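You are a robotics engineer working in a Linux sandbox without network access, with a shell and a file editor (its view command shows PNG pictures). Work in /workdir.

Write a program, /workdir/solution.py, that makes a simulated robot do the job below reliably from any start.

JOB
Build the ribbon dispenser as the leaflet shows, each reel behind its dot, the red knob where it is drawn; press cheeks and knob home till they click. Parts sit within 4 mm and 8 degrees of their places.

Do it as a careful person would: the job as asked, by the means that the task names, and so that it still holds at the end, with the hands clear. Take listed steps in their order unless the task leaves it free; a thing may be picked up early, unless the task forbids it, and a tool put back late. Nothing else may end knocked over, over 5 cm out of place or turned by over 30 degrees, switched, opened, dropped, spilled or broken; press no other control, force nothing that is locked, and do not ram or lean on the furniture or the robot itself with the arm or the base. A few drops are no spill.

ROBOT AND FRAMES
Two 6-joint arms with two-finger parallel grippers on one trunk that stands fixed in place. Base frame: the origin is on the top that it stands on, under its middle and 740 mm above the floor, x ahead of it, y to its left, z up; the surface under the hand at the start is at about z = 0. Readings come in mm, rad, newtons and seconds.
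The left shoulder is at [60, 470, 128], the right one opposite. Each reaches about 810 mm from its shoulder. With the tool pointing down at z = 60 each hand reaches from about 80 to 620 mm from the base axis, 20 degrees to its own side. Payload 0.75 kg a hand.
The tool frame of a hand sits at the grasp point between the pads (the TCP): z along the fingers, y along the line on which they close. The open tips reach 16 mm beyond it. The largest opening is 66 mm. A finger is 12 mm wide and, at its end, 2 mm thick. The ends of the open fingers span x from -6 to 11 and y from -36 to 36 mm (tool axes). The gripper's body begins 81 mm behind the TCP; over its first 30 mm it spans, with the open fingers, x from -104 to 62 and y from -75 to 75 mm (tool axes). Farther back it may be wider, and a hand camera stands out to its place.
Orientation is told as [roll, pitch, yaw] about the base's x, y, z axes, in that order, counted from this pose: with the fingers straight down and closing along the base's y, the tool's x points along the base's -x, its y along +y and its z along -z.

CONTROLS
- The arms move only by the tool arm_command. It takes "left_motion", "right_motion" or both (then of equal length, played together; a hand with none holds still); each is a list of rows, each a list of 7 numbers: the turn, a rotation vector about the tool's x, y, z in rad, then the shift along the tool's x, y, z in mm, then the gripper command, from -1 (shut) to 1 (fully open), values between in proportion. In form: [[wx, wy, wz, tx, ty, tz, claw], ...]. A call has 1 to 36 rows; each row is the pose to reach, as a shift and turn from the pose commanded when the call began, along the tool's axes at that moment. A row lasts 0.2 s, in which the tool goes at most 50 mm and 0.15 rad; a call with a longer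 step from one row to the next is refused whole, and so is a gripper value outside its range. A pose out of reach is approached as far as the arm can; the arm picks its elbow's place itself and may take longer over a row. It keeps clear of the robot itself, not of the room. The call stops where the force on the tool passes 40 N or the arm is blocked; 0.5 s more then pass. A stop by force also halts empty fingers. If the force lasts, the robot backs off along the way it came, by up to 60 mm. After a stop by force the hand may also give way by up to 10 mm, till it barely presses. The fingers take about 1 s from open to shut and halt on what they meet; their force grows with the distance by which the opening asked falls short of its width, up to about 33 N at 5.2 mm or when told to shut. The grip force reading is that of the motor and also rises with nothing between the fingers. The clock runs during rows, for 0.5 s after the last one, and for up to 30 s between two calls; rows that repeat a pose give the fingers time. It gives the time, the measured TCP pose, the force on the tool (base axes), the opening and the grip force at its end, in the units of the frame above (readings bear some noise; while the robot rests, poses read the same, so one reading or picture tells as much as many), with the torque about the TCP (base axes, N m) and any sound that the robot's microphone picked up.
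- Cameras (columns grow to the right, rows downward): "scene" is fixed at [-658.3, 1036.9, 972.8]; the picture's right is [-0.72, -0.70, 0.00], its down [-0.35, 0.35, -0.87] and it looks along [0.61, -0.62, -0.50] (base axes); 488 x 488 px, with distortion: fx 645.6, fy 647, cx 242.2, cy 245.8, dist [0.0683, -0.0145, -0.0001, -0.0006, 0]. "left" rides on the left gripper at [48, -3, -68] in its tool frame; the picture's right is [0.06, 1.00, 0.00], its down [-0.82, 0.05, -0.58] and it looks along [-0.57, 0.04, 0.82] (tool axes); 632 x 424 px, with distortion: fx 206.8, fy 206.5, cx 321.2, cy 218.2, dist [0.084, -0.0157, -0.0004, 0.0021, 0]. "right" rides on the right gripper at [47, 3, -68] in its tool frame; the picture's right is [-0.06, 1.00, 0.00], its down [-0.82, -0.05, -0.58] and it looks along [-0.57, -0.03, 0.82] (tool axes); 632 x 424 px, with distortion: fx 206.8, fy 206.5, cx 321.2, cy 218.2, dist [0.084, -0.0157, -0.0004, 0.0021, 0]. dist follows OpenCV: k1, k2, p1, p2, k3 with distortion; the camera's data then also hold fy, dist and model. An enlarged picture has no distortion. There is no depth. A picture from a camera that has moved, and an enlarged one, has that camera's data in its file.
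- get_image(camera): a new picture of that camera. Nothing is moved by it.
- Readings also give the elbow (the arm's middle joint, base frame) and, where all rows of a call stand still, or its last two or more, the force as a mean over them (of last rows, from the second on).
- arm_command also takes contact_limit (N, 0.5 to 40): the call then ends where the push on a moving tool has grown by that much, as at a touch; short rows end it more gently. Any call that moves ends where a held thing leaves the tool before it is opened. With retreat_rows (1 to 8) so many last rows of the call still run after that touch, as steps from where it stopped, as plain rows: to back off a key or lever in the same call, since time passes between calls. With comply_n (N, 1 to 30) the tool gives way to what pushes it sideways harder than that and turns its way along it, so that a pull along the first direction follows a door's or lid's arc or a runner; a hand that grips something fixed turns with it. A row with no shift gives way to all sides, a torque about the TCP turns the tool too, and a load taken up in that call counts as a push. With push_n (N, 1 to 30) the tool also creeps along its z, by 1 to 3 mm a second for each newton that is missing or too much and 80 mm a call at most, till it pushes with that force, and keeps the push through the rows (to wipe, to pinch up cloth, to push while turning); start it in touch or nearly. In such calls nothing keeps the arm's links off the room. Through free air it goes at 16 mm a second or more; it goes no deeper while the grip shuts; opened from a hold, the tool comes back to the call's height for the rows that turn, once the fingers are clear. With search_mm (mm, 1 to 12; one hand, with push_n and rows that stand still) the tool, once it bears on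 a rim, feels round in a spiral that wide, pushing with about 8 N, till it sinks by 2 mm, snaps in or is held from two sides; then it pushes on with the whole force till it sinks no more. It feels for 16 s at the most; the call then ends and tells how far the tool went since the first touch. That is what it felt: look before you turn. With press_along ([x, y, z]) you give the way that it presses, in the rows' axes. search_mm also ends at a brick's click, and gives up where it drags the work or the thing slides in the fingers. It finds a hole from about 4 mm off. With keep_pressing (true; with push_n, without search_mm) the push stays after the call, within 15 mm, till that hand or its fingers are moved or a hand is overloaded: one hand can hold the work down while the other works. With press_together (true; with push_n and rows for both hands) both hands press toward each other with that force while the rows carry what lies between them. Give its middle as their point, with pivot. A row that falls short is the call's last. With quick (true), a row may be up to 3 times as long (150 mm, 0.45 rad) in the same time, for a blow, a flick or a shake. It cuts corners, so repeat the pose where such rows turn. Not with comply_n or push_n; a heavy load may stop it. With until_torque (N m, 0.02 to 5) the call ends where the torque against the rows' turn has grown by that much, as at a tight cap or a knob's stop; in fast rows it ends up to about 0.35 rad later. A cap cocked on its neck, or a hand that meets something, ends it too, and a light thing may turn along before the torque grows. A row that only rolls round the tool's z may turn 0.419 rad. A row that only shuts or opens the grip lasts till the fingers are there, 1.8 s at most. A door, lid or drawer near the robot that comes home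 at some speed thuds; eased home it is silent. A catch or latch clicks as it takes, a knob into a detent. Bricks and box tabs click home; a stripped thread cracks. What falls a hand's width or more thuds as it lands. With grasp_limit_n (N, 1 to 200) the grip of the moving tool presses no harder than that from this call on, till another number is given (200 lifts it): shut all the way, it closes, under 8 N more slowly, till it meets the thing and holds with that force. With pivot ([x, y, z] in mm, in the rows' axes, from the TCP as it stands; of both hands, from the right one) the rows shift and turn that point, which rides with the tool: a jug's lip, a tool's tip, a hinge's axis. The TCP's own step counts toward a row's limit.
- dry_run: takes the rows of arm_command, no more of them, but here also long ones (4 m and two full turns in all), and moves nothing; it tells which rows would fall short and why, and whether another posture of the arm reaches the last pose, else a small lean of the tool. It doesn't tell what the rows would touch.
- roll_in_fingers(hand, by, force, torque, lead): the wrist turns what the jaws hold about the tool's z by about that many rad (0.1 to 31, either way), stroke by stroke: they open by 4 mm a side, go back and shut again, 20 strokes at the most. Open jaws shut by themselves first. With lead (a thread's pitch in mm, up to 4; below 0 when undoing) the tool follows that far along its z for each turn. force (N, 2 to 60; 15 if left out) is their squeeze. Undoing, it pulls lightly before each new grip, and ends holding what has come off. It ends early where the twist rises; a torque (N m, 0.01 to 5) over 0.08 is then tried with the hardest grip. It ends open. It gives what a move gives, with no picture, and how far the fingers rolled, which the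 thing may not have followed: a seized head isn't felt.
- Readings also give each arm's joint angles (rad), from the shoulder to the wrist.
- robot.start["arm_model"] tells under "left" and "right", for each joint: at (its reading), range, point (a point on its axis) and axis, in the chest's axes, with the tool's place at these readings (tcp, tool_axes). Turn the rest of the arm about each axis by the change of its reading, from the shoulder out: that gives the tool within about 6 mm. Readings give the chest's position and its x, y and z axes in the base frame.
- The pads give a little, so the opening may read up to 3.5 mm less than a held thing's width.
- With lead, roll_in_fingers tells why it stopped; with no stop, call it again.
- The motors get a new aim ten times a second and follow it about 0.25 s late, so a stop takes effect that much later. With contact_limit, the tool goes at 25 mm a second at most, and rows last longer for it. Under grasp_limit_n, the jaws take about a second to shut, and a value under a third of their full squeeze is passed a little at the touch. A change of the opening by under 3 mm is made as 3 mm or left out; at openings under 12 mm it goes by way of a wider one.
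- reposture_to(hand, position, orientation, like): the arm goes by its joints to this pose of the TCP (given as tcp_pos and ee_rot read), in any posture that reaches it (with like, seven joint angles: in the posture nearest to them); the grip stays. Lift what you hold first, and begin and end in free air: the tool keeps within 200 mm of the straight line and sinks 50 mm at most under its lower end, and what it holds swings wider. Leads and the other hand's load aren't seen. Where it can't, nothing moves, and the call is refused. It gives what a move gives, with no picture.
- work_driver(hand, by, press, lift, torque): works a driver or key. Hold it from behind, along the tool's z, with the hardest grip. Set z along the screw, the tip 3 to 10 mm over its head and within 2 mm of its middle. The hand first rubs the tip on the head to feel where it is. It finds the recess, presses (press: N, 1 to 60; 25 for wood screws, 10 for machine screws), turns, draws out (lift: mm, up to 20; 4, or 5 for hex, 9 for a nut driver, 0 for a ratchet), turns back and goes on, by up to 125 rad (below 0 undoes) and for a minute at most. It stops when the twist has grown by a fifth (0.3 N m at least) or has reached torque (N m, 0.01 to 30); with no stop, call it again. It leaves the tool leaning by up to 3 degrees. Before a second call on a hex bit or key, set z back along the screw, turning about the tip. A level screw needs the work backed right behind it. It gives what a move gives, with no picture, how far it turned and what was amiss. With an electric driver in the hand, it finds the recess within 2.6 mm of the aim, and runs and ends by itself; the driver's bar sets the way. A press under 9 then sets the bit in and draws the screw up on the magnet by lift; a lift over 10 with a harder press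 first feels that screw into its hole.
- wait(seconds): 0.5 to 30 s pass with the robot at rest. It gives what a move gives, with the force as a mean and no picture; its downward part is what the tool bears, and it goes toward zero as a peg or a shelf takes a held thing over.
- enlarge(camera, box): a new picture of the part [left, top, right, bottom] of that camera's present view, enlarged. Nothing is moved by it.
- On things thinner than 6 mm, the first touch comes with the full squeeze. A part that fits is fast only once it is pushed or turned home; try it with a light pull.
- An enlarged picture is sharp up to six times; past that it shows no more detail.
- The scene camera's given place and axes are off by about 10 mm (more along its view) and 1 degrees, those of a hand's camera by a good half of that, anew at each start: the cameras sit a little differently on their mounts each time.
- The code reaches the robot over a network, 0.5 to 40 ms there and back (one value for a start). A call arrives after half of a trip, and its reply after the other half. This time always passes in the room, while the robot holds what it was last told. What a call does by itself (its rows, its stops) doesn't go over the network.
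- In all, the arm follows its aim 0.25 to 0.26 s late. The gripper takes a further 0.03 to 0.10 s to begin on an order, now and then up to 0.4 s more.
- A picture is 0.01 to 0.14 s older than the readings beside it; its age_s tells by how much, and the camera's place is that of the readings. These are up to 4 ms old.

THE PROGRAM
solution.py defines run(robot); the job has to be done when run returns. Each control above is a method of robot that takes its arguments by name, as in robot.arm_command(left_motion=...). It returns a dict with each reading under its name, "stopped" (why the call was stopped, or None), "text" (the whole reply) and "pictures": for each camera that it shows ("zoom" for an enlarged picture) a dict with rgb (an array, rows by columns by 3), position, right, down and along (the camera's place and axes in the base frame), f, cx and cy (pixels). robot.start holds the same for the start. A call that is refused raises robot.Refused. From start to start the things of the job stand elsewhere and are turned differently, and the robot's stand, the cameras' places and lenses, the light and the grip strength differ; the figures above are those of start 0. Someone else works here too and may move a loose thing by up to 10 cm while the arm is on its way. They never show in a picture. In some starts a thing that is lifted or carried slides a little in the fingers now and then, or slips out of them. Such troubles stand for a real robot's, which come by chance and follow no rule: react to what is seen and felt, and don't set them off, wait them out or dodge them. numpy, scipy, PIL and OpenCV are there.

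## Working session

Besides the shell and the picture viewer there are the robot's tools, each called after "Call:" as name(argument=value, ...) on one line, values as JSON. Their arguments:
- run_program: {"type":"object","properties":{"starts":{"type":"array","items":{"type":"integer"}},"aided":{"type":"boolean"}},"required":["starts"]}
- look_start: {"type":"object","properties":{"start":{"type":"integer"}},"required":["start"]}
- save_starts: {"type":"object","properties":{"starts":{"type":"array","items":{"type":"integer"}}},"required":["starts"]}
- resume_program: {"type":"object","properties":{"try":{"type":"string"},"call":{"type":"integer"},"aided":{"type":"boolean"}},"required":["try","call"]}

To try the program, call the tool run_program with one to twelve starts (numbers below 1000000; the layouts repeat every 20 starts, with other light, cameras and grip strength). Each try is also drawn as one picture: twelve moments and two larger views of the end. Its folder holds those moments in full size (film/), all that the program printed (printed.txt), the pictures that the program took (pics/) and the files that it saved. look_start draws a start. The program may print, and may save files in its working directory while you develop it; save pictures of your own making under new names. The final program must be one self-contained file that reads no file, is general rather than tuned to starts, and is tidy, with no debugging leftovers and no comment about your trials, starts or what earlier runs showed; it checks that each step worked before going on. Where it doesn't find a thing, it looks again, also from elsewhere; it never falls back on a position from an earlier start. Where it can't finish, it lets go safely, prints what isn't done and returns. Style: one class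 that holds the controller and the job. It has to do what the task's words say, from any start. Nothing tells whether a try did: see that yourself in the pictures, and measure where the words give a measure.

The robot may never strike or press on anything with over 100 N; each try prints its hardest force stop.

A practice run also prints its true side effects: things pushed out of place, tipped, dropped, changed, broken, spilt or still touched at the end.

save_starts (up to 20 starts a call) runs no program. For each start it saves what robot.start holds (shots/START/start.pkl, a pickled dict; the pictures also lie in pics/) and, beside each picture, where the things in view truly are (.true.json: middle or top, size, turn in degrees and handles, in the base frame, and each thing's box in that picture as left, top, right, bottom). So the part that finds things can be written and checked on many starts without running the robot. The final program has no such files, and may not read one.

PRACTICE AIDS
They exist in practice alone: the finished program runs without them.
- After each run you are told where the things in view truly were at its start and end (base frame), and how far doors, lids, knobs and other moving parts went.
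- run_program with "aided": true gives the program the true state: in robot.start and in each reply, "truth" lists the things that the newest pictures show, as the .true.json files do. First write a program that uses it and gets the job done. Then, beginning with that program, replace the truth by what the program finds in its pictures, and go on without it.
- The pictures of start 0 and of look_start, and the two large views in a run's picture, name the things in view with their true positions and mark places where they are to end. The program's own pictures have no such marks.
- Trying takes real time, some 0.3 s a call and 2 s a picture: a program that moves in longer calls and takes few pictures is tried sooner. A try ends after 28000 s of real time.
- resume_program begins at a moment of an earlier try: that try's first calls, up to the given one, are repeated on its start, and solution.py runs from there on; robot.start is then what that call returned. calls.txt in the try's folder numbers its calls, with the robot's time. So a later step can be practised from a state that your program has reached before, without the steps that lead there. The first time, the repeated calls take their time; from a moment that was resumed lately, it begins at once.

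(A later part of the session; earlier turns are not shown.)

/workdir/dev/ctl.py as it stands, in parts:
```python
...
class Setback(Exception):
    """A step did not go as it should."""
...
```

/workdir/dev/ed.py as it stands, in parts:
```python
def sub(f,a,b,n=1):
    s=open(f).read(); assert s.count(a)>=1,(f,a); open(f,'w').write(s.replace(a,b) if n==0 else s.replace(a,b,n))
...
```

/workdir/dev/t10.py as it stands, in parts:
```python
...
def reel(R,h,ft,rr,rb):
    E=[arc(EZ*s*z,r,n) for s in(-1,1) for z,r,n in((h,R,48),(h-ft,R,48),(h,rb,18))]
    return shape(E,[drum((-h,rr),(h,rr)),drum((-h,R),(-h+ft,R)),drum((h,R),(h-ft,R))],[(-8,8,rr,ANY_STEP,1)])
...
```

View /workdir/pics/m.png

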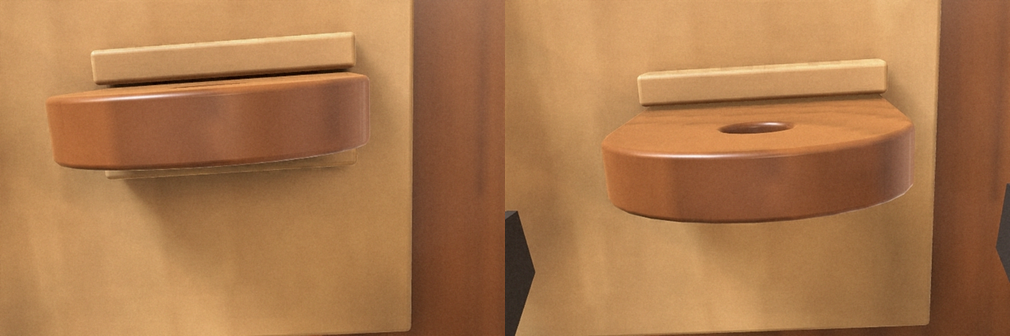

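```bash
cd /workdir/dev && cat geom.py kin.py grips.py; grep -n -A8 'def choose_station' job.py
```

```text
from types import SimpleNamespace as Record

import cv2
import numpy as np
from scipy.spatial import ConvexHull
from scipy.spatial.transform import Rotation

EX, EY, EZ = np.eye(3)
DEG = np.pi / 180


# ---------------------------------------------------------------- rigid motions

def unit(v):
    v = np.asarray(v, float)
    return v / np.maximum(np.linalg.norm(v, axis=-1, keepdims=True), 1e-9)


def turn(vector):
    return Rotation.from_rotvec(np.asarray(vector, float)).as_matrix()


def turn_of(matrix):
    return Rotation.from_matrix(matrix[:3, :3]).as_rotvec()


def frame(place=(0, 0, 0), axes=None):
    T = np.eye(4)
    T[:3, 3] = place
    if axes is not None:
        T[:3, :3] = axes
    return T


def inv(T):
    return frame(-T[:3, :3].T @ T[:3, 3], T[:3, :3].T)


def apply(T, points):
    return np.asarray(points, float) @ T[:3, :3].T + T[:3, 3]


def nudged(T, twist):
    """T turned about its own origin by twist[:3] and shifted by twist[3:], in outer axes."""
    return frame(T[:3, 3] + twist[3:], turn(twist[:3]) @ T[:3, :3])


def shifted(T, shift):
    return frame(T[:3, 3] + shift, T[:3, :3])


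def twist_between(A, B):
    """The twist that nudges A onto B."""
    return np.r_[turn_of(B[:3, :3] @ A[:3, :3].T), B[:3, 3] - A[:3, 3]]


def flat(x, y, z, yaw):
    return frame((x, y, z), turn(EZ * yaw))


def heading(vector):
    return float(np.arctan2(vector[1], vector[0]))


def level(T):
    return flat(*T[:2, 3], 0, heading(T[:3, 0]))


def apart(A, B):
    """How far (mm) two poses lie apart on the table, a turn counted 150 mm from the middle."""
    return float(np.linalg.norm(twist_between(A, B) * [0, 0, 150, 1, 1, 0]))


def wrap(angle, period=2 * np.pi):
    return (angle + period / 2) % period - period / 2


def tool_axes(yaw=0.0, pitch=0.0, roll=0.0):
    return Rotation.from_euler('xyz', [roll, pitch, yaw]).as_matrix() @ np.diag([-1.0, 1, -1])


def axes_with_z(z, x_hint=EZ):
    z = unit(z)
    y = np.cross(z, x_hint)
    y = unit(y if np.linalg.norm(y) > 0.05 else np.cross(z, EX + 0.3 * EY))
    return np.column_stack([np.cross(y, z), y, z])
from geom import *
#<<
# ---------------------------------------------------------------- arm kinematics

JOINTS = [0, 1, 3, 4, 5, 6]
ERROR_SD = np.r_[np.array([1, 1, 1, 3, 3, 3]) * DEG, [0.3 * DEG] * 3, [1.5] * 3, [0.5 * DEG] * 3, [1.0] * 3]


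def arm_chain(model, chest):
    u, _, v = np.linalg.svd(np.array(model['tool_axes']).T)
    limits = np.array(model['range'])[JOINTS] + [0.08, -0.08]
    limits[0, 1], limits[2, 0], limits[4, 1] = 1.32, 0.45, 1.85
    return Record(axes=unit(np.array(model['axis'])[JOINTS]) @ chest[:3, :3].T, limits=limits,
                  points=apply(chest, np.array(model['point'])[JOINTS]),
                  at=np.array(model['at'])[JOINTS], tool=chest @ frame(model['tcp'], u @ v))


def corrected(chain, errors):
    """The chain with its joint offsets, the twist of its foot and the twist of its tool applied."""
    foot, tool = nudged(np.eye(4), errors[6:12]), nudged(np.eye(4), errors[12:])
    return Record(axes=chain.axes @ foot[:3, :3].T, points=apply(foot, chain.points), limits=chain.limits,
                  at=chain.at - errors[:6], tool=foot @ chain.tool @ tool)


def forward(chain, q):
    """The tool's pose at joint angles q, and its twist for a turn of each joint."""
    T, axes, points = np.eye(4), [], []
    turns = Rotation.from_rotvec(chain.axes * (q - chain.at)[:, None]).as_matrix()
    for R, axis, point in zip(turns, chain.axes, chain.points):
        axes.append(T[:3, :3] @ axis)
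        points.append(apply(T, point))
        T = T @ frame(point - R @ point, R)
    T = T @ chain.tool
    return T, np.hstack([axes, np.cross(axes, T[:3, 3] - np.array(points))]).T


def joints_for(chain, T, q, bounded=True):
    """The joint angles nearest to q for a tool pose, and by how far (mm) they miss it."""
    scale = np.array([200.0, 200, 200, 1, 1, 1])
    low, high = chain.limits.T if bounded else (-np.inf, np.inf)
    for _ in range(20):
        here, J = forward(chain, q)
        miss, J = twist_between(here, T) * scale, J * scale[:, None]
        step = np.linalg.solve(J.T @ J + 25 * np.eye(6), J.T @ miss)
        stuck = (q <= low) & (step < 0) | (q >= high) & (step > 0)
        if stuck.any():
            J = J * ~stuck
            step = np.linalg.solve(J.T @ J + 25 * np.eye(6), J.T @ miss)
        step *= min(1.0, 0.5 / max(np.abs(step).max(), 1e-9))
        before, q = q, np.clip(q + step, low, high)
        if np.abs(q - before).max() < 5e-5:
            break
    return q, float(np.linalg.norm(miss))


def posture_for(chain, T):
    """The elbow-up joint angles for a tool pose, and by how far (mm) they miss it."""
    outward = T[:3, 3] - 200 * T[:3, 2] - chain.points[0]
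    swing = wrap(heading(outward) - heading(chain.points[4] - chain.points[0])) * chain.axes[0, 2]
    q = np.array([chain.at[0] + swing, 0.3, 1.5, 0.0, 1.2, 0.0])
    here = forward(chain, q)[0]
    local = inv(here) @ T
    q[5] = -np.arctan2(local[1, 0] - local[0, 1], local[0, 0] + local[1, 1])
    q[5] *= -np.sign(chain.axes[5] @ chain.tool[:3, 2])
    return joints_for(chain, T, q)


def carried(lever):
    """The matrix that takes a twist about one point to the same twist about a point at lever from it."""
    return np.block([[np.eye(3), np.zeros((3, 3))], [np.cross(np.eye(3), lever).T, np.eye(3)]])


def calibrate(arms, sightings, rests):
    """Fits the arms' errors, and the places where the base rested flat, to all sightings of it."""
    used = sorted({s.rest for s in sightings})
    n = 18 * len(arms)
    for _ in range(4):
        H = np.diag(np.r_[np.tile(ERROR_SD ** -2, len(arms)), np.full(3 * len(used), 1e-9)])
        g = -np.r_[np.concatenate([arm.errors / ERROR_SD ** 2 for arm in arms]), np.zeros(3 * len(used))]
        for s in sightings:
            hand, joints = forward(s.arm.true, s.q)
            seen = hand @ s.relative
            i, k = 18 * [arm is s.arm for arm in arms].index(True), n + 3 * used.index(s.rest)
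            moves = np.hstack([joints, carried(hand[:3, 3]), np.kron(np.eye(2), hand[:3, :3])])
            J = np.zeros((6, len(g)))
            J[:, i:i + 18] = carried(seen[:3, 3] - hand[:3, 3]) @ moves
            J[2:5, k:k + 3] = -np.eye(3)
            miss = twist_between(seen, rests[s.rest])
            s.misfit = miss @ s.weight @ miss
            weight = s.weight / (1 + s.misfit / 60) if s.tried else s.weight
            s.tried = True
            H += J.T @ weight @ J
            g += J.T @ weight @ miss
        step = np.linalg.solve(H, g)
        for i, arm in enumerate(arms):
            arm.errors = arm.errors + step[18 * i:18 * i + 18]
            arm.true = corrected(arm.chain, arm.errors)
        for k, rest in enumerate(used):
            rests[rest] = nudged(rests[rest], np.r_[0, 0, step[n + 3 * k:n + 3 * k + 3], 0])
from find import *
#<<
# ---------------------------------------------------------------- ways to hold the parts

PAD_X = 3.0


def grip(point, closing, approach, width, cost=0.0, depth=16.0):
    """A hold, in the part's frame, with the fingertips so deep past a point."""
    axes = np.column_stack([np.cross(closing, approach), closing, approach])
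    return Record(T=frame(point - axes @ [PAD_X, 0, 16 - depth], axes), width=width, cost=cost)


def slant(straight, aside, degrees):
    return straight * np.cos(degrees * DEG) + aside * np.sin(degrees * DEG)


def grips(form):
    if form is CHEEK:
        return ([grip(33 * EZ, EY, slant(-EZ, EX, p), 50, 1.5 * (p < 0), 12) for p in (-12, 0, 12, 25, 40)]
                + [grip(38 * EZ, EX, slant(-EZ, EY, p), 10, 3) for p in range(-40, 41, 20)]
                + [grip(31 * EZ, EY, slant(-EZ, EX, p), 50, 2, 0) for p in (35, 45, 55)]
                + [grip(25 * EZ, EY, slant(-EZ, EX, p), 50, 2, 3) for p in (-90, 90)])
    if form is REEL:
        return ([grip(19 * EX, EZ, -EX, 22)]
                + [grip(6 * EZ, EY, slant(-EZ, EX, p), 56, 2, 12) for p in (-55, -45, -35, 0, 35, 45, 55)])
    if form is ROD:
        return [grip(-HEAD_LENGTH / 2 * EZ, -EY, slant(-EX, EZ, p), 22, abs(p - 20) / 20 + (depth < 12), depth)
                for p in (10, 20, 30) for depth in (12, 7)]
    return [grip(12 * EZ, EY, slant(-EZ, EX, p), 24, 0, 8 - abs(p) / 40)
            for p in (-135, -125, -90, -65, -45, -35, -15, 0, 15, 35, 45, 65, 90, 125, 135)]


def base_grips(loaded):
    """Holds of the base across its rails; they may slant while its pockets are empty."""
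    return [grip(np.array([x, MIDLINE, DECK + 1 + abs(p) / 12]), side * EY, slant(-EZ, EX, p), 53.8,
                 abs(x) / 12 + abs(p) / 12, 0)
            for x in (0, -42, 42) for side in (-1, 1) for p in ((0,) if loaded else (0, -22, 22))]


def likenesses(form):
    """The turns that leave a part looking as it did."""
    spins = [frame(axes=turn(EZ * a * DEG)) for a in range(0, 360, 180 if form is CHEEK else 10)]
    return spins + [S @ frame(axes=turn(EX * np.pi)) for S in spins] * (form is REEL)


def finger_points(opening):
    """Points on the outside of both fingers, in tool axes."""
    points = []
    for back in (0, 6, 12, 20, 28, 38, 50, 64, 80):
        for x in np.linspace(-1.5 - 0.35 * back, 9 + 0.21 * back, 3):
            points += [(x, side * (opening / 2 + y), 16 - back) for side in (-1, 1) for y in (0, 2 + 0.42 * back)]
    return np.array(points)


def clearance(points, things):
    """How far the nearest of some points is from the things."""
    least = np.inf
    for thing in things:
        local = apply(inv(world(thing)), points)
        for planes in thing.form.solids:
            least = min(least, (local @ planes[:, :3].T + planes[:, 3]).max(axis=1).min())
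    return least
629:    def choose_station(self):
630-        """Picks the place to build in, between the rack and the board, and marks what the hands keep off."""
631-        self.survey(self.reels, 4)
632-        rack = np.clip(np.median([reel.T[1, 3] for reel in self.reels if reel.T is not None] or [-290]), -300, -130)
633-        self.station = flat(240, 0.6 * rack + 84, 0, -90 * DEG)
634-        self.limits = [body(Record(solids=[solid]), np.eye(4)) for solid in
635-                       (block(350, 520, -500, 500, -9, 26), block(190, 520, rack + 595, 900, -9, 118))]
636-
637-    def get_clear(self, arm):
```

```bash
cd /workdir/dev && python3 - <<'E'
from ed import *
sub('job.py',"""        rack = np.clip(np.median([reel.T[1, 3] for reel in self.reels if reel.T is not None] or [-290]), -300, -130)
""","""        found = [reel.T[1, 3] for reel in self.reels if reel.T is not None]
        if not found:
            raise Setback('no reel is to be seen')
        rack = np.clip(np.median(found), -300, -130)
""")
E
python3 final.py && python3 -m pyflakes ../solution.py; cp ../solution.py bak6/final_b.py; cp geom.py kin.py fit.py shapes.py find.py grips.py ctl.py job.py bak6/; head -22 ../solution.py; tail -8 ../solution.py; grep -n 'open(\|pickle\|import ' ../solution.py
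```

```text
unused def run
unused def __init__
2108 lines; longest 125 over 125: 0 []
"""Builds the ribbon dispenser: cheeks, reels, rod and knob, in the leaflet's order.

Everything is found by fitting the parts' outlines to the hand cameras' pictures. Sightings of the base
also teach how far each arm is from its readings. Lengths are in mm, angles in rad, forces in N, and a
pose is a 4 x 4 matrix in the robot's frame unless another frame is named.
"""
from types import SimpleNamespace as Record

import cv2
import numpy as np
from scipy.spatial import ConvexHull
from scipy.spatial.transform import Rotation

EX, EY, EZ = np.eye(3)
DEG = np.pi / 180


# ---------------------------------------------------------------- rigid motions

def unit(v):
    v = np.asarray(v, float)
    return v / np.maximum(np.linalg.norm(v, axis=-1, keepdims=True), 1e-9)
                except (Setback, self.robot.Refused) as setback:
                    print('Setback: %s.' % setback)
        missing = [part.name + (' (not clicked home)' if part.placed else '') for part in self.undone()]
        print('Not done: %s.' % ', '.join(missing) if missing else 'The ribbon dispenser is built.')


def run(robot):
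    Dispenser(robot).build()
7:from types import SimpleNamespace as Record
9:import cv2
10:import numpy as np
11:from scipy.spatial import ConvexHull
12:from scipy.spatial.transform import Rotation
python3.13: No module named pyflakes
```

Call:
run_program(starts=[100,101,102,103,104,105,106,107,108,109])

```text
start 100: the program ran to its end; ended at 857 s after 512 calls; force stops 0; side effects: none; picture: runs/041_start100/film.png
truly, at the start (base frame, mm): dispenser base middle [252.0, -36.0, 14.0], turned -88.0 degrees; satin reel middle [421.0, -168.0, 36.0], turned -180.0 degrees; satin reel middle [421.0, -56.0, 36.0], turned -180.0 degrees; satin reel middle [421.0, -224.0, 36.0], turned -180.0 degrees; satin reel middle [421.0, -112.0, 36.0], turned -180.0 degrees; dispenser rod middle [395.0, 183.0, 27.0], turned 0.0 degrees; end cheek middle [474.0, 162.0, 39.0], turned -90.0 degrees; end cheek middle [474.0, 87.0, 39.0], turned -90.0 degrees; rod knob middle [483.0, 317.0, 19.0], turned 104.0 degrees; reel rack middle [420.0, -140.0, 8.0], turned -90.0 degrees; parts board middle [441.0, 182.0, 14.0], turned -90.0 degrees; dispenser leaflet middle [635.0, -18.0, 133.0], turned -90.0 degrees; teal t-shirt middle [330.0, 573.0, 36.0], its own corners (two of the hem, then the upper outer ends) [[335.0, 494.0, 5.0], [327.0, 566.0, 5.0], [429.0, 622.0, 5.0], [254.0, 518.0, 5.0]], the middle of its top edge [353.0, 657.0, 9.0], 20% lying open; washing tub middle [340.0, 570.0, 35.0], turned 0.0 degrees
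truly, at the end (base frame, mm): dispenser base middle [236.0, 5.0, 14.0], turned -88.0 degrees; satin reel middle [239.0, 68.0, 48.0], turned -178.0 degrees; satin reel middle [238.0, 25.0, 48.0], turned -178.0 degrees; satin reel middle [239.0, -16.0, 48.0], turned -178.0 degrees; satin reel middle [241.0, -58.0, 48.0], turned -178.0 degrees; dispenser rod middle [241.0, 9.0, 47.0], turned 2.0 degrees; end cheek middle [237.0, 107.0, 39.0], turned 92.0 degrees; end cheek middle [243.0, -96.0, 39.0], turned -88.0 degrees; rod knob middle [244.0, -113.0, 47.0], turned -178.0 degrees; teal t-shirt middle [330.0, 573.0, 36.0], its own corners (two of the hem, then the upper outer ends) [[335.0, 494.0, 5.0], [327.0, 566.0, 5.0], [429.0, 622.0, 5.0], [254.0, 518.0, 5.0]], the middle of its top edge [353.0, 657.0, 9.0], 20% lying open; checked napkin middle [309.0, -583.0, 20.0], its own corners [[237.0, -534.0, 1.0], [278.0, -643.0, 1.0], [277.0, -619.0, 38.0], [365.0, -463.0, 3.0]], 22% lying open; washing tub middle [340.0, 570.0, 35.0], turned 0.0 degrees; parts board middle [441.0, 182.0, 14.0], turned -90.0 degrees; reel rack middle [420.0, -140.0, 8.0], turned -90.0 degrees
The ribbon dispenser is built.

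start 101: the program ran to its end; ended at 857 s after 507 calls; force stops 0; side effects: none; picture: runs/041_start101/film.png
truly, at the start (base frame, mm): dispenser base middle [228.0, -83.0, 14.0], turned 68.0 degrees; satin reel middle [421.0, -218.0, 36.0], turned 180.0 degrees; satin reel middle [421.0, -106.0, 36.0], turned 180.0 degrees; satin reel middle [421.0, -274.0, 36.0], turned 180.0 degrees; satin reel middle [421.0, -162.0, 36.0], turned 180.0 degrees; dispenser rod middle [379.0, 138.0, 27.0], turned -3.0 degrees; end cheek middle [457.0, 114.0, 39.0], turned -92.0 degrees; end cheek middle [454.0, 39.0, 39.0], turned -92.0 degrees; rod knob middle [466.0, 157.0, 19.0], turned 0.0 degrees; reel rack middle [420.0, -190.0, 8.0], turned -90.0 degrees; parts board middle [425.0, 135.0, 14.0], turned -92.0 degrees; dispenser leaflet middle [626.0, -26.0, 133.0], turned -92.0 degrees; teal t-shirt middle [331.0, 523.0, 36.0], its own corners (two of the hem, then the upper outer ends) [[335.0, 444.0, 5.0], [327.0, 516.0, 5.0], [429.0, 572.0, 5.0], [254.0, 468.0, 5.0]], the middle of its top edge [354.0, 607.0, 9.0], 20% lying open; washing tub middle [340.0, 520.0, 35.0], turned 0.0 degrees
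truly, at the end (base frame, mm): dispenser base middle [238.0, -31.0, 14.0], turned -91.0 degrees; satin reel middle [245.0, 32.0, 48.0], turned 179.0 degrees; satin reel middle [241.0, -10.0, 48.0], turned 179.0 degrees; satin reel middle [242.0, -52.0, 48.0], turned 179.0 degrees; satin reel middle [239.0, -95.0, 48.0], turned 180.0 degrees; dispenser rod middle [243.0, -26.0, 47.0], turned -1.0 degrees; end cheek middle [244.0, 71.0, 39.0], turned 89.0 degrees; end cheek middle [239.0, -133.0, 39.0], turned -91.0 degrees; rod knob middle [240.0, -149.0, 47.0], turned -1.0 degrees; teal t-shirt middle [331.0, 523.0, 36.0], its own corners (two of the hem, then the upper outer ends) [[335.0, 444.0, 5.0], [327.0, 516.0, 5.0], [429.0, 572.0, 5.0], [254.0, 468.0, 5.0]], the middle of its top edge [354.0, 607.0, 9.0], 20% lying open; washing tub middle [340.0, 520.0, 35.0], turned 0.0 degrees; checked napkin middle [309.0, -634.0, 20.0], its own corners [[237.0, -585.0, 1.0], [278.0, -693.0, 1.0], [277.0, -670.0, 38.0], [365.0, -513.0, 3.0]], 22% lying open; reel rack middle [420.0, -190.0, 8.0], turned -90.0 degrees; parts board middle [424.0, 136.0, 14.0], turned -92.0 degrees
The ribbon dispenser is built.

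start 102: the program ran to its end; ended at 883 s after 546 calls; force stops 0; side effects: none; picture: runs/041_start102/film.png
truly, at the start (base frame, mm): dispenser base middle [218.0, -37.0, 14.0], turned -150.0 degrees; satin reel middle [421.0, -218.0, 36.0], turned -180.0 degrees; satin reel middle [421.0, -106.0, 36.0], turned -180.0 degrees; satin reel middle [421.0, -274.0, 36.0], turned -180.0 degrees; satin reel middle [421.0, -162.0, 36.0], turned -180.0 degrees; dispenser rod middle [384.0, 141.0, 27.0], turned 0.0 degrees; end cheek middle [463.0, 120.0, 39.0], turned -90.0 degrees; end cheek middle [463.0, 45.0, 39.0], turned -90.0 degrees; rod knob middle [483.0, 189.0, 19.0], turned -2.0 degrees; reel rack middle [420.0, -190.0, 8.0], turned -90.0 degrees; parts board middle [430.0, 140.0, 14.0], turned -90.0 degrees; dispenser leaflet middle [630.0, -36.0, 133.0], turned -89.0 degrees; teal t-shirt middle [330.0, 523.0, 36.0], its own corners (two of the hem, then the upper outer ends) [[335.0, 444.0, 5.0], [327.0, 516.0, 5.0], [429.0, 572.0, 5.0], [254.0, 468.0, 5.0]], the middle of its top edge [353.0, 607.0, 9.0], 20% lying open; washing tub middle [340.0, 520.0, 35.0], turned 0.0 degrees
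truly, at the end (base frame, mm): dispenser base middle [235.0, -31.0, 14.0], turned -91.0 degrees; satin reel middle [240.0, 32.0, 48.0], turned 179.0 degrees; satin reel middle [238.0, -10.0, 48.0], turned 180.0 degrees; satin reel middle [238.0, -51.0, 48.0], turned 179.0 degrees; satin reel middle [237.0, -92.0, 48.0], turned 179.0 degrees; dispenser rod middle [239.0, -27.0, 47.0], turned -1.0 degrees; end cheek middle [240.0, 71.0, 39.0], turned -90.0 degrees; end cheek middle [237.0, -133.0, 39.0], turned -91.0 degrees; rod knob middle [238.0, -150.0, 47.0], turned 179.0 degrees; teal t-shirt middle [330.0, 523.0, 36.0], its own corners (two of the hem, then the upper outer ends) [[335.0, 444.0, 5.0], [327.0, 516.0, 5.0], [429.0, 572.0, 5.0], [254.0, 468.0, 5.0]], the middle of its top edge [353.0, 607.0, 9.0], 20% lying open; washing tub middle [340.0, 520.0, 35.0], turned 0.0 degrees; checked napkin middle [309.0, -633.0, 20.0], its own corners [[237.0, -584.0, 1.0], [278.0, -693.0, 1.0], [277.0, -669.0, 38.0], [365.0, -513.0, 3.0]], 22% lying open; reel rack middle [420.0, -190.0, 8.0], turned -90.0 degrees; parts board middle [430.0, 141.0, 14.0], turned -90.0 degrees
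The ribbon dispenser is built.

start 103: the program ran to its end; ended at 825 s after 502 calls; force stops 0; side effects: none; picture: runs/041_start103/film.png
truly, at the start (base frame, mm): dispenser base middle [235.0, -66.0, 14.0], turned -124.0 degrees; satin reel middle [421.0, -168.0, 36.0], turned 180.0 degrees; satin reel middle [421.0, -56.0, 36.0], turned 180.0 degrees; satin reel middle [421.0, -224.0, 36.0], turned 180.0 degrees; satin reel middle [421.0, -112.0, 36.0], turned 180.0 degrees; dispenser rod middle [382.0, 192.0, 27.0], turned 0.0 degrees; end cheek middle [461.0, 171.0, 39.0], turned -90.0 degrees; end cheek middle [461.0, 96.0, 39.0], turned -90.0 degrees; rod knob middle [463.0, 207.0, 19.0], turned 154.0 degrees; reel rack middle [420.0, -140.0, 8.0], turned -90.0 degrees; parts board middle [428.0, 191.0, 14.0], turned -90.0 degrees; dispenser leaflet middle [631.0, -3.0, 133.0], turned -92.0 degrees
truly, at the end (base frame, mm): dispenser base middle [241.0, 1.0, 14.0], turned -90.0 degrees; satin reel middle [245.0, 65.0, 48.0], turned 0.0 degrees; satin reel middle [246.0, 23.0, 48.0], turned 180.0 degrees; satin reel middle [244.0, -19.0, 48.0], turned 180.0 degrees; satin reel middle [244.0, -63.0, 48.0], turned 180.0 degrees; dispenser rod middle [245.0, 4.0, 47.0], turned 0.0 degrees; end cheek middle [245.0, 103.0, 39.0], turned -90.0 degrees; end cheek middle [244.0, -101.0, 39.0], turned -90.0 degrees; rod knob middle [245.0, -118.0, 47.0], turned 180.0 degrees; teal t-shirt middle [331.0, 573.0, 36.0], its own corners (two of the hem, then the upper outer ends) [[335.0, 494.0, 5.0], [327.0, 566.0, 5.0], [429.0, 622.0, 5.0], [254.0, 518.0, 5.0]], the middle of its top edge [354.0, 657.0, 9.0], 20% lying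 open; checked napkin middle [309.0, -584.0, 20.0], its own corners [[237.0, -535.0, 1.0], [278.0, -643.0, 1.0], [277.0, -620.0, 38.0], [365.0, -463.0, 3.0]], 22% lying open; washing tub middle [340.0, 570.0, 35.0], turned 0.0 degrees; parts board middle [427.0, 192.0, 14.0], turned -90.0 degrees; reel rack middle [420.0, -140.0, 8.0], turned -90.0 degrees
The ribbon dispenser is built.

start 104: the program ran to its end; ended at 763 s after 455 calls; force stops 0; side effects: none; picture: runs/041_start104/film.png
truly, at the start (base frame, mm): dispenser base middle [217.0, 68.0, 14.0], turned -109.0 degrees; satin reel middle [421.0, -218.0, 36.0], turned -180.0 degrees; satin reel middle [421.0, -106.0, 36.0], turned -180.0 degrees; satin reel middle [421.0, -274.0, 36.0], turned -180.0 degrees; satin reel middle [421.0, -162.0, 36.0], turned -180.0 degrees; dispenser rod middle [387.0, 132.0, 27.0], turned 3.0 degrees; end cheek middle [467.0, 115.0, 39.0], turned -87.0 degrees; end cheek middle [471.0, 40.0, 39.0], turned -87.0 degrees; rod knob middle [463.0, 200.0, 19.0], turned 93.0 degrees; reel rack middle [420.0, -190.0, 8.0], turned -90.0 degrees; parts board middle [433.0, 134.0, 14.0], turned -87.0 degrees; dispenser leaflet middle [629.0, -41.0, 133.0], turned -89.0 degrees; teal t-shirt middle [330.0, 523.0, 36.0], its own corners (two of the hem, then the upper outer ends) [[335.0, 444.0, 5.0], [327.0, 516.0, 5.0], [429.0, 572.0, 5.0], [254.0, 468.0, 5.0]], the middle of its top edge [353.0, 607.0, 9.0], 20% lying open; washing tub middle [340.0, 520.0, 35.0], turned 0.0 degrees
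truly, at the end (base frame, mm): dispenser base middle [243.0, -24.0, 14.0], turned -90.0 degrees; satin reel middle [247.0, 39.0, 48.0], turned 0.0 degrees; satin reel middle [246.0, -2.0, 48.0], turned -180.0 degrees; satin reel middle [246.0, -44.0, 48.0], turned -180.0 degrees; satin reel middle [246.0, -87.0, 48.0], turned -179.0 degrees; dispenser rod middle [247.0, -20.0, 47.0], turned 0.0 degrees; end cheek middle [246.0, 78.0, 39.0], turned -90.0 degrees; end cheek middle [247.0, -126.0, 39.0], turned -90.0 degrees; rod knob middle [248.0, -142.0, 47.0], turned -180.0 degrees; teal t-shirt middle [330.0, 523.0, 36.0], its own corners (two of the hem, then the upper outer ends) [[335.0, 444.0, 5.0], [327.0, 516.0, 5.0], [429.0, 572.0, 5.0], [254.0, 468.0, 5.0]], the middle of its top edge [353.0, 607.0, 9.0], 20% lying open; washing tub middle [340.0, 520.0, 35.0], turned 0.0 degrees; checked napkin middle [309.0, -633.0, 20.0], its own corners [[237.0, -584.0, 1.0], [278.0, -693.0, 1.0], [277.0, -669.0, 38.0], [365.0, -513.0, 3.0]], 22% lying open; reel rack middle [420.0, -190.0, 8.0], turned -90.0 degrees; parts board middle [432.0, 134.0, 14.0], turned -87.0 degrees
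The ribbon dispenser is built.

start 105: the program ran to its end; ended at 1162 s after 612 calls; force stops 0; side effects: none; picture: runs/041_start105/film.png
truly, at the start (base frame, mm): dispenser base middle [224.0, -116.0, 14.0], turned 92.0 degrees; satin reel middle [421.0, -168.0, 36.0], turned 180.0 degrees; satin reel middle [421.0, -56.0, 36.0], turned 180.0 degrees; satin reel middle [421.0, -224.0, 36.0], turned 180.0 degrees; satin reel middle [421.0, -112.0, 36.0], turned 180.0 degrees; dispenser rod middle [384.0, 191.0, 27.0], turned 0.0 degrees; end cheek middle [463.0, 170.0, 39.0], turned -90.0 degrees; end cheek middle [463.0, 95.0, 39.0], turned -90.0 degrees; rod knob middle [482.0, 346.0, 14.0], turned -82.0 degrees; reel rack middle [420.0, -140.0, 8.0], turned -90.0 degrees; parts board middle [430.0, 190.0, 14.0], turned -90.0 degrees; dispenser leaflet middle [628.0, -19.0, 133.0], turned -88.0 degrees
truly, at the end (base frame, mm): dispenser base middle [243.0, 2.0, 14.0], turned -90.0 degrees; satin reel middle [247.0, 65.0, 48.0], turned 0.0 degrees; satin reel middle [247.0, 23.0, 48.0], turned 180.0 degrees; satin reel middle [246.0, -19.0, 48.0], turned 180.0 degrees; satin reel middle [246.0, -60.0, 48.0], turned -179.0 degrees; dispenser rod middle [247.0, 6.0, 47.0], turned 0.0 degrees; end cheek middle [247.0, 104.0, 39.0], turned 90.0 degrees; end cheek middle [246.0, -100.0, 39.0], turned -90.0 degrees; rod knob middle [309.0, -39.0, 12.0], turned -180.0 degrees; teal t-shirt middle [331.0, 573.0, 36.0], its own corners (two of the hem, then the upper outer ends) [[335.0, 494.0, 5.0], [327.0, 566.0, 5.0], [429.0, 622.0, 5.0], [254.0, 518.0, 5.0]], the middle of its top edge [354.0, 657.0, 9.0], 20% lying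 open; checked napkin middle [309.0, -584.0, 20.0], its own corners [[237.0, -535.0, 1.0], [278.0, -643.0, 1.0], [277.0, -620.0, 38.0], [365.0, -463.0, 3.0]], 22% lying open; washing tub middle [340.0, 570.0, 35.0], turned 0.0 degrees; parts board middle [429.0, 191.0, 14.0], turned -90.0 degrees; reel rack middle [420.0, -140.0, 8.0], turned -90.0 degrees
Setback: there is no room for the fingers beside the knob.
Setback: the knob is not where it was.
Setback: the knob is out of reach.
Setback: the knob is out of reach.
Setback: the knob is out of reach.
Setback: the knob is out of reach.
Setback: the knob is out of reach.
Setback: the knob is out of reach.
Setback: the knob is out of reach.
Setback: the knob is not where it was.
Setback: the knob is out of reach.
Setback: the knob is not where it was.
Setback: the knob is out of reach.
Not done: knob.

start 106: the program ran to its end; ended at 760 s after 465 calls; force stops 0; side effects: none; picture: runs/041_start106/film.png
truly, at the start (base frame, mm): dispenser base middle [218.0, -69.0, 14.0], turned -102.0 degrees; satin reel middle [421.0, -318.0, 36.0], turned -180.0 degrees; satin reel middle [421.0, -206.0, 36.0], turned -180.0 degrees; satin reel middle [421.0, -374.0, 36.0], turned -180.0 degrees; satin reel middle [421.0, -262.0, 36.0], turned -180.0 degrees; dispenser rod middle [377.0, 35.0, 27.0], turned 4.0 degrees; end cheek middle [457.0, 19.0, 39.0], turned -86.0 degrees; end cheek middle [462.0, -56.0, 39.0], turned -86.0 degrees; rod knob middle [463.0, 176.0, 19.0], turned -169.0 degrees; parts board middle [422.0, 37.0, 14.0], turned -86.0 degrees; reel rack middle [420.0, -290.0, 8.0], turned -90.0 degrees; dispenser leaflet middle [622.0, -143.0, 133.0], turned -88.0 degrees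; teal t-shirt middle [330.0, 423.0, 36.0], its own corners (two of the hem, then the upper outer ends) [[335.0, 344.0, 5.0], [327.0, 416.0, 5.0], [429.0, 472.0, 5.0], [254.0, 368.0, 5.0]], the middle of its top edge [354.0, 507.0, 9.0], 20% lying open; washing tub middle [340.0, 420.0, 35.0], turned 0.0 degrees
truly, at the end (base frame, mm): dispenser base middle [237.0, -91.0, 14.0], turned -88.0 degrees; satin reel middle [240.0, -28.0, 48.0], turned -178.0 degrees; satin reel middle [239.0, -69.0, 48.0], turned -178.0 degrees; satin reel middle [240.0, -112.0, 48.0], turned -178.0 degrees; satin reel middle [242.0, -153.0, 48.0], turned -178.0 degrees; dispenser rod middle [241.0, -86.0, 47.0], turned 1.0 degrees; end cheek middle [237.0, 11.0, 39.0], turned -88.0 degrees; end cheek middle [243.0, -193.0, 39.0], turned -88.0 degrees; rod knob middle [244.0, -209.0, 47.0], turned -178.0 degrees; teal t-shirt middle [330.0, 423.0, 36.0], its own corners (two of the hem, then the upper outer ends) [[335.0, 344.0, 5.0], [327.0, 416.0, 5.0], [429.0, 472.0, 5.0], [254.0, 368.0, 5.0]], the middle of its top edge [354.0, 507.0, 9.0], 20% lying open; washing tub middle [340.0, 420.0, 35.0], turned 0.0 degrees; reel rack middle [420.0, -290.0, 8.0], turned -90.0 degrees; checked napkin middle [309.0, -733.0, 20.0], its own corners [[237.0, -684.0, 1.0], [278.0, -793.0, 1.0], [277.0, -769.0, 38.0], [365.0, -613.0, 3.0]], 22% lying open
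Setback: a part has slipped from the fingers.
The ribbon dispenser is built.

start 107: the program ran to its end; ended at 764 s after 476 calls; force stops 0; side effects: none; picture: runs/041_start107/film.png
truly, at the start (base frame, mm): dispenser base middle [238.0, -223.0, 14.0], turned -167.0 degrees; satin reel middle [421.0, -318.0, 36.0], turned -180.0 degrees; satin reel middle [421.0, -206.0, 36.0], turned -180.0 degrees; satin reel middle [421.0, -374.0, 36.0], turned -180.0 degrees; satin reel middle [421.0, -262.0, 36.0], turned -180.0 degrees; dispenser rod middle [383.0, 40.0, 27.0], turned -2.0 degrees; end cheek middle [461.0, 16.0, 39.0], turned -92.0 degrees; end cheek middle [458.0, -59.0, 39.0], turned -92.0 degrees; rod knob middle [477.0, 164.0, 19.0], turned -109.0 degrees; reel rack middle [420.0, -290.0, 8.0], turned -90.0 degrees; parts board middle [429.0, 37.0, 14.0], turned -92.0 degrees; dispenser leaflet middle [630.0, -161.0, 133.0], turned -89.0 degrees
truly, at the end (base frame, mm): dispenser base middle [242.0, -94.0, 14.0], turned -90.0 degrees; satin reel middle [246.0, -30.0, 48.0], turned 180.0 degrees; satin reel middle [244.0, -74.0, 48.0], turned 180.0 degrees; satin reel middle [244.0, -115.0, 48.0], turned 180.0 degrees; satin reel middle [244.0, -157.0, 48.0], turned 180.0 degrees; dispenser rod middle [246.0, -90.0, 47.0], turned 0.0 degrees; end cheek middle [245.0, 8.0, 39.0], turned -90.0 degrees; end cheek middle [245.0, -196.0, 39.0], turned -90.0 degrees; rod knob middle [246.0, -212.0, 47.0], turned 0.0 degrees; teal t-shirt middle [330.0, 423.0, 36.0], its own corners (two of the hem, then the upper outer ends) [[335.0, 344.0, 5.0], [327.0, 416.0, 5.0], [429.0, 472.0, 5.0], [254.0, 368.0, 5.0]],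 the middle of its top edge [354.0, 507.0, 9.0], 20% lying open; washing tub middle [340.0, 420.0, 35.0], turned 0.0 degrees; reel rack middle [420.0, -290.0, 8.0], turned -90.0 degrees; checked napkin middle [309.0, -733.0, 20.0], its own corners [[237.0, -684.0, 1.0], [278.0, -793.0, 1.0], [277.0, -769.0, 38.0], [365.0, -613.0, 3.0]], 22% lying open
The ribbon dispenser is built.

start 108: the program ran to its end; ended at 775 s after 460 calls; force stops 0; side effects: none; picture: runs/041_start108/film.png
truly, at the start (base frame, mm): dispenser base middle [237.0, -108.0, 14.0], turned -104.0 degrees; satin reel middle [421.0, -268.0, 36.0], turned -180.0 degrees; satin reel middle [421.0, -156.0, 36.0], turned -180.0 degrees; satin reel middle [421.0, -324.0, 36.0], turned -180.0 degrees; satin reel middle [421.0, -212.0, 36.0], turned -180.0 degrees; dispenser rod middle [394.0, 88.0, 27.0], turned -1.0 degrees; end cheek middle [472.0, 66.0, 39.0], turned -91.0 degrees; end cheek middle [471.0, -9.0, 39.0], turned -91.0 degrees; rod knob middle [482.0, 109.0, 19.0], turned -166.0 degrees; reel rack middle [420.0, -240.0, 8.0], turned -90.0 degrees; parts board middle [440.0, 86.0, 14.0], turned -91.0 degrees; dispenser leaflet middle [628.0, -100.0, 133.0], turned -89.0 degrees; teal t-shirt middle [330.0, 473.0, 36.0], its own corners (two of the hem, then the upper outer ends) [[335.0, 394.0, 5.0], [327.0, 466.0, 5.0], [429.0, 522.0, 5.0], [254.0, 418.0, 5.0]], the middle of its top edge [353.0, 557.0, 9.0], 20% lying open; washing tub middle [340.0, 470.0, 35.0], turned 0.0 degrees
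truly, at the end (base frame, mm): dispenser base middle [235.0, -47.0, 14.0], turned -90.0 degrees; satin reel middle [240.0, 17.0, 48.0], turned 180.0 degrees; satin reel middle [238.0, -25.0, 48.0], turned 180.0 degrees; satin reel middle [238.0, -67.0, 48.0], turned 180.0 degrees; satin reel middle [237.0, -109.0, 48.0], turned 180.0 degrees; dispenser rod middle [239.0, -43.0, 47.0], turned 0.0 degrees; end cheek middle [239.0, 55.0, 39.0], turned 90.0 degrees; end cheek middle [238.0, -149.0, 39.0], turned 90.0 degrees; rod knob middle [238.0, -166.0, 47.0], turned 0.0 degrees; teal t-shirt middle [330.0, 473.0, 36.0], its own corners (two of the hem, then the upper outer ends) [[335.0, 394.0, 5.0], [327.0, 466.0, 5.0], [429.0, 522.0, 5.0], [254.0, 418.0, 5.0]], the middle of its top edge [353.0, 557.0, 9.0], 20% lying open; washing tub middle [340.0, 470.0, 35.0], turned 0.0 degrees; reel rack middle [420.0, -240.0, 8.0], turned -90.0 degrees; checked napkin middle [309.0, -683.0, 20.0], its own corners [[237.0, -634.0, 1.0], [278.0, -743.0, 1.0], [277.0, -719.0, 38.0], [365.0, -563.0, 3.0]], 22% lying open; parts board middle [439.0, 86.0, 14.0], turned -91.0 degrees
The ribbon dispenser is built.

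start 109: the program ran to its end; ended at 844 s after 504 calls; force stops 0; side effects: none; picture: runs/041_start109/film.png
truly, at the start (base frame, mm): dispenser base middle [234.0, -186.0, 14.0], turned 52.0 degrees; satin reel middle [421.0, -268.0, 36.0], turned 180.0 degrees; satin reel middle [421.0, -156.0, 36.0], turned 180.0 degrees; satin reel middle [421.0, -324.0, 36.0], turned 180.0 degrees; satin reel middle [421.0, -212.0, 36.0], turned 180.0 degrees; dispenser rod middle [384.0, 91.0, 27.0], turned 0.0 degrees; end cheek middle [463.0, 70.0, 39.0], turned -90.0 degrees; end cheek middle [463.0, -5.0, 39.0], turned -90.0 degrees; rod knob middle [475.0, 183.0, 19.0], turned 27.0 degrees; parts board middle [430.0, 90.0, 14.0], turned -90.0 degrees; reel rack middle [420.0, -240.0, 8.0], turned -90.0 degrees; dispenser leaflet middle [627.0, 0.0, 133.0], turned -89.0 degrees
truly, at the end (base frame, mm): dispenser base middle [235.0, -46.0, 14.0], turned -92.0 degrees; satin reel middle [241.0, 17.0, 48.0], turned 177.0 degrees; satin reel middle [238.0, -24.0, 48.0], turned 178.0 degrees; satin reel middle [238.0, -67.0, 48.0], turned 177.0 degrees; satin reel middle [235.0, -109.0, 48.0], turned 178.0 degrees; dispenser rod middle [239.0, -41.0, 47.0], turned -2.0 degrees; end cheek middle [242.0, 56.0, 39.0], turned -92.0 degrees; end cheek middle [234.0, -148.0, 39.0], turned -92.0 degrees; rod knob middle [234.0, -164.0, 47.0], turned -2.0 degrees; teal t-shirt middle [331.0, 473.0, 36.0], its own corners (two of the hem, then the upper outer ends) [[335.0, 394.0, 5.0], [327.0, 466.0, 5.0], [429.0, 522.0, 5.0], [254.0, 418.0, 5.0]], the middle of its top edge [354.0, 557.0, 9.0], 20% lying open; washing tub middle [340.0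, 470.0, 35.0], turned 0.0 degrees; reel rack middle [420.0, -240.0, 8.0], turned -90.0 degrees; checked napkin middle [309.0, -684.0, 20.0], its own corners [[237.0, -635.0, 1.0], [278.0, -743.0, 1.0], [277.0, -720.0, 38.0], [365.0, -563.0, 3.0]], 22% lying open; parts board middle [429.0, 91.0, 14.0], turned -90.0 degrees
The ribbon dispenser is built.
```

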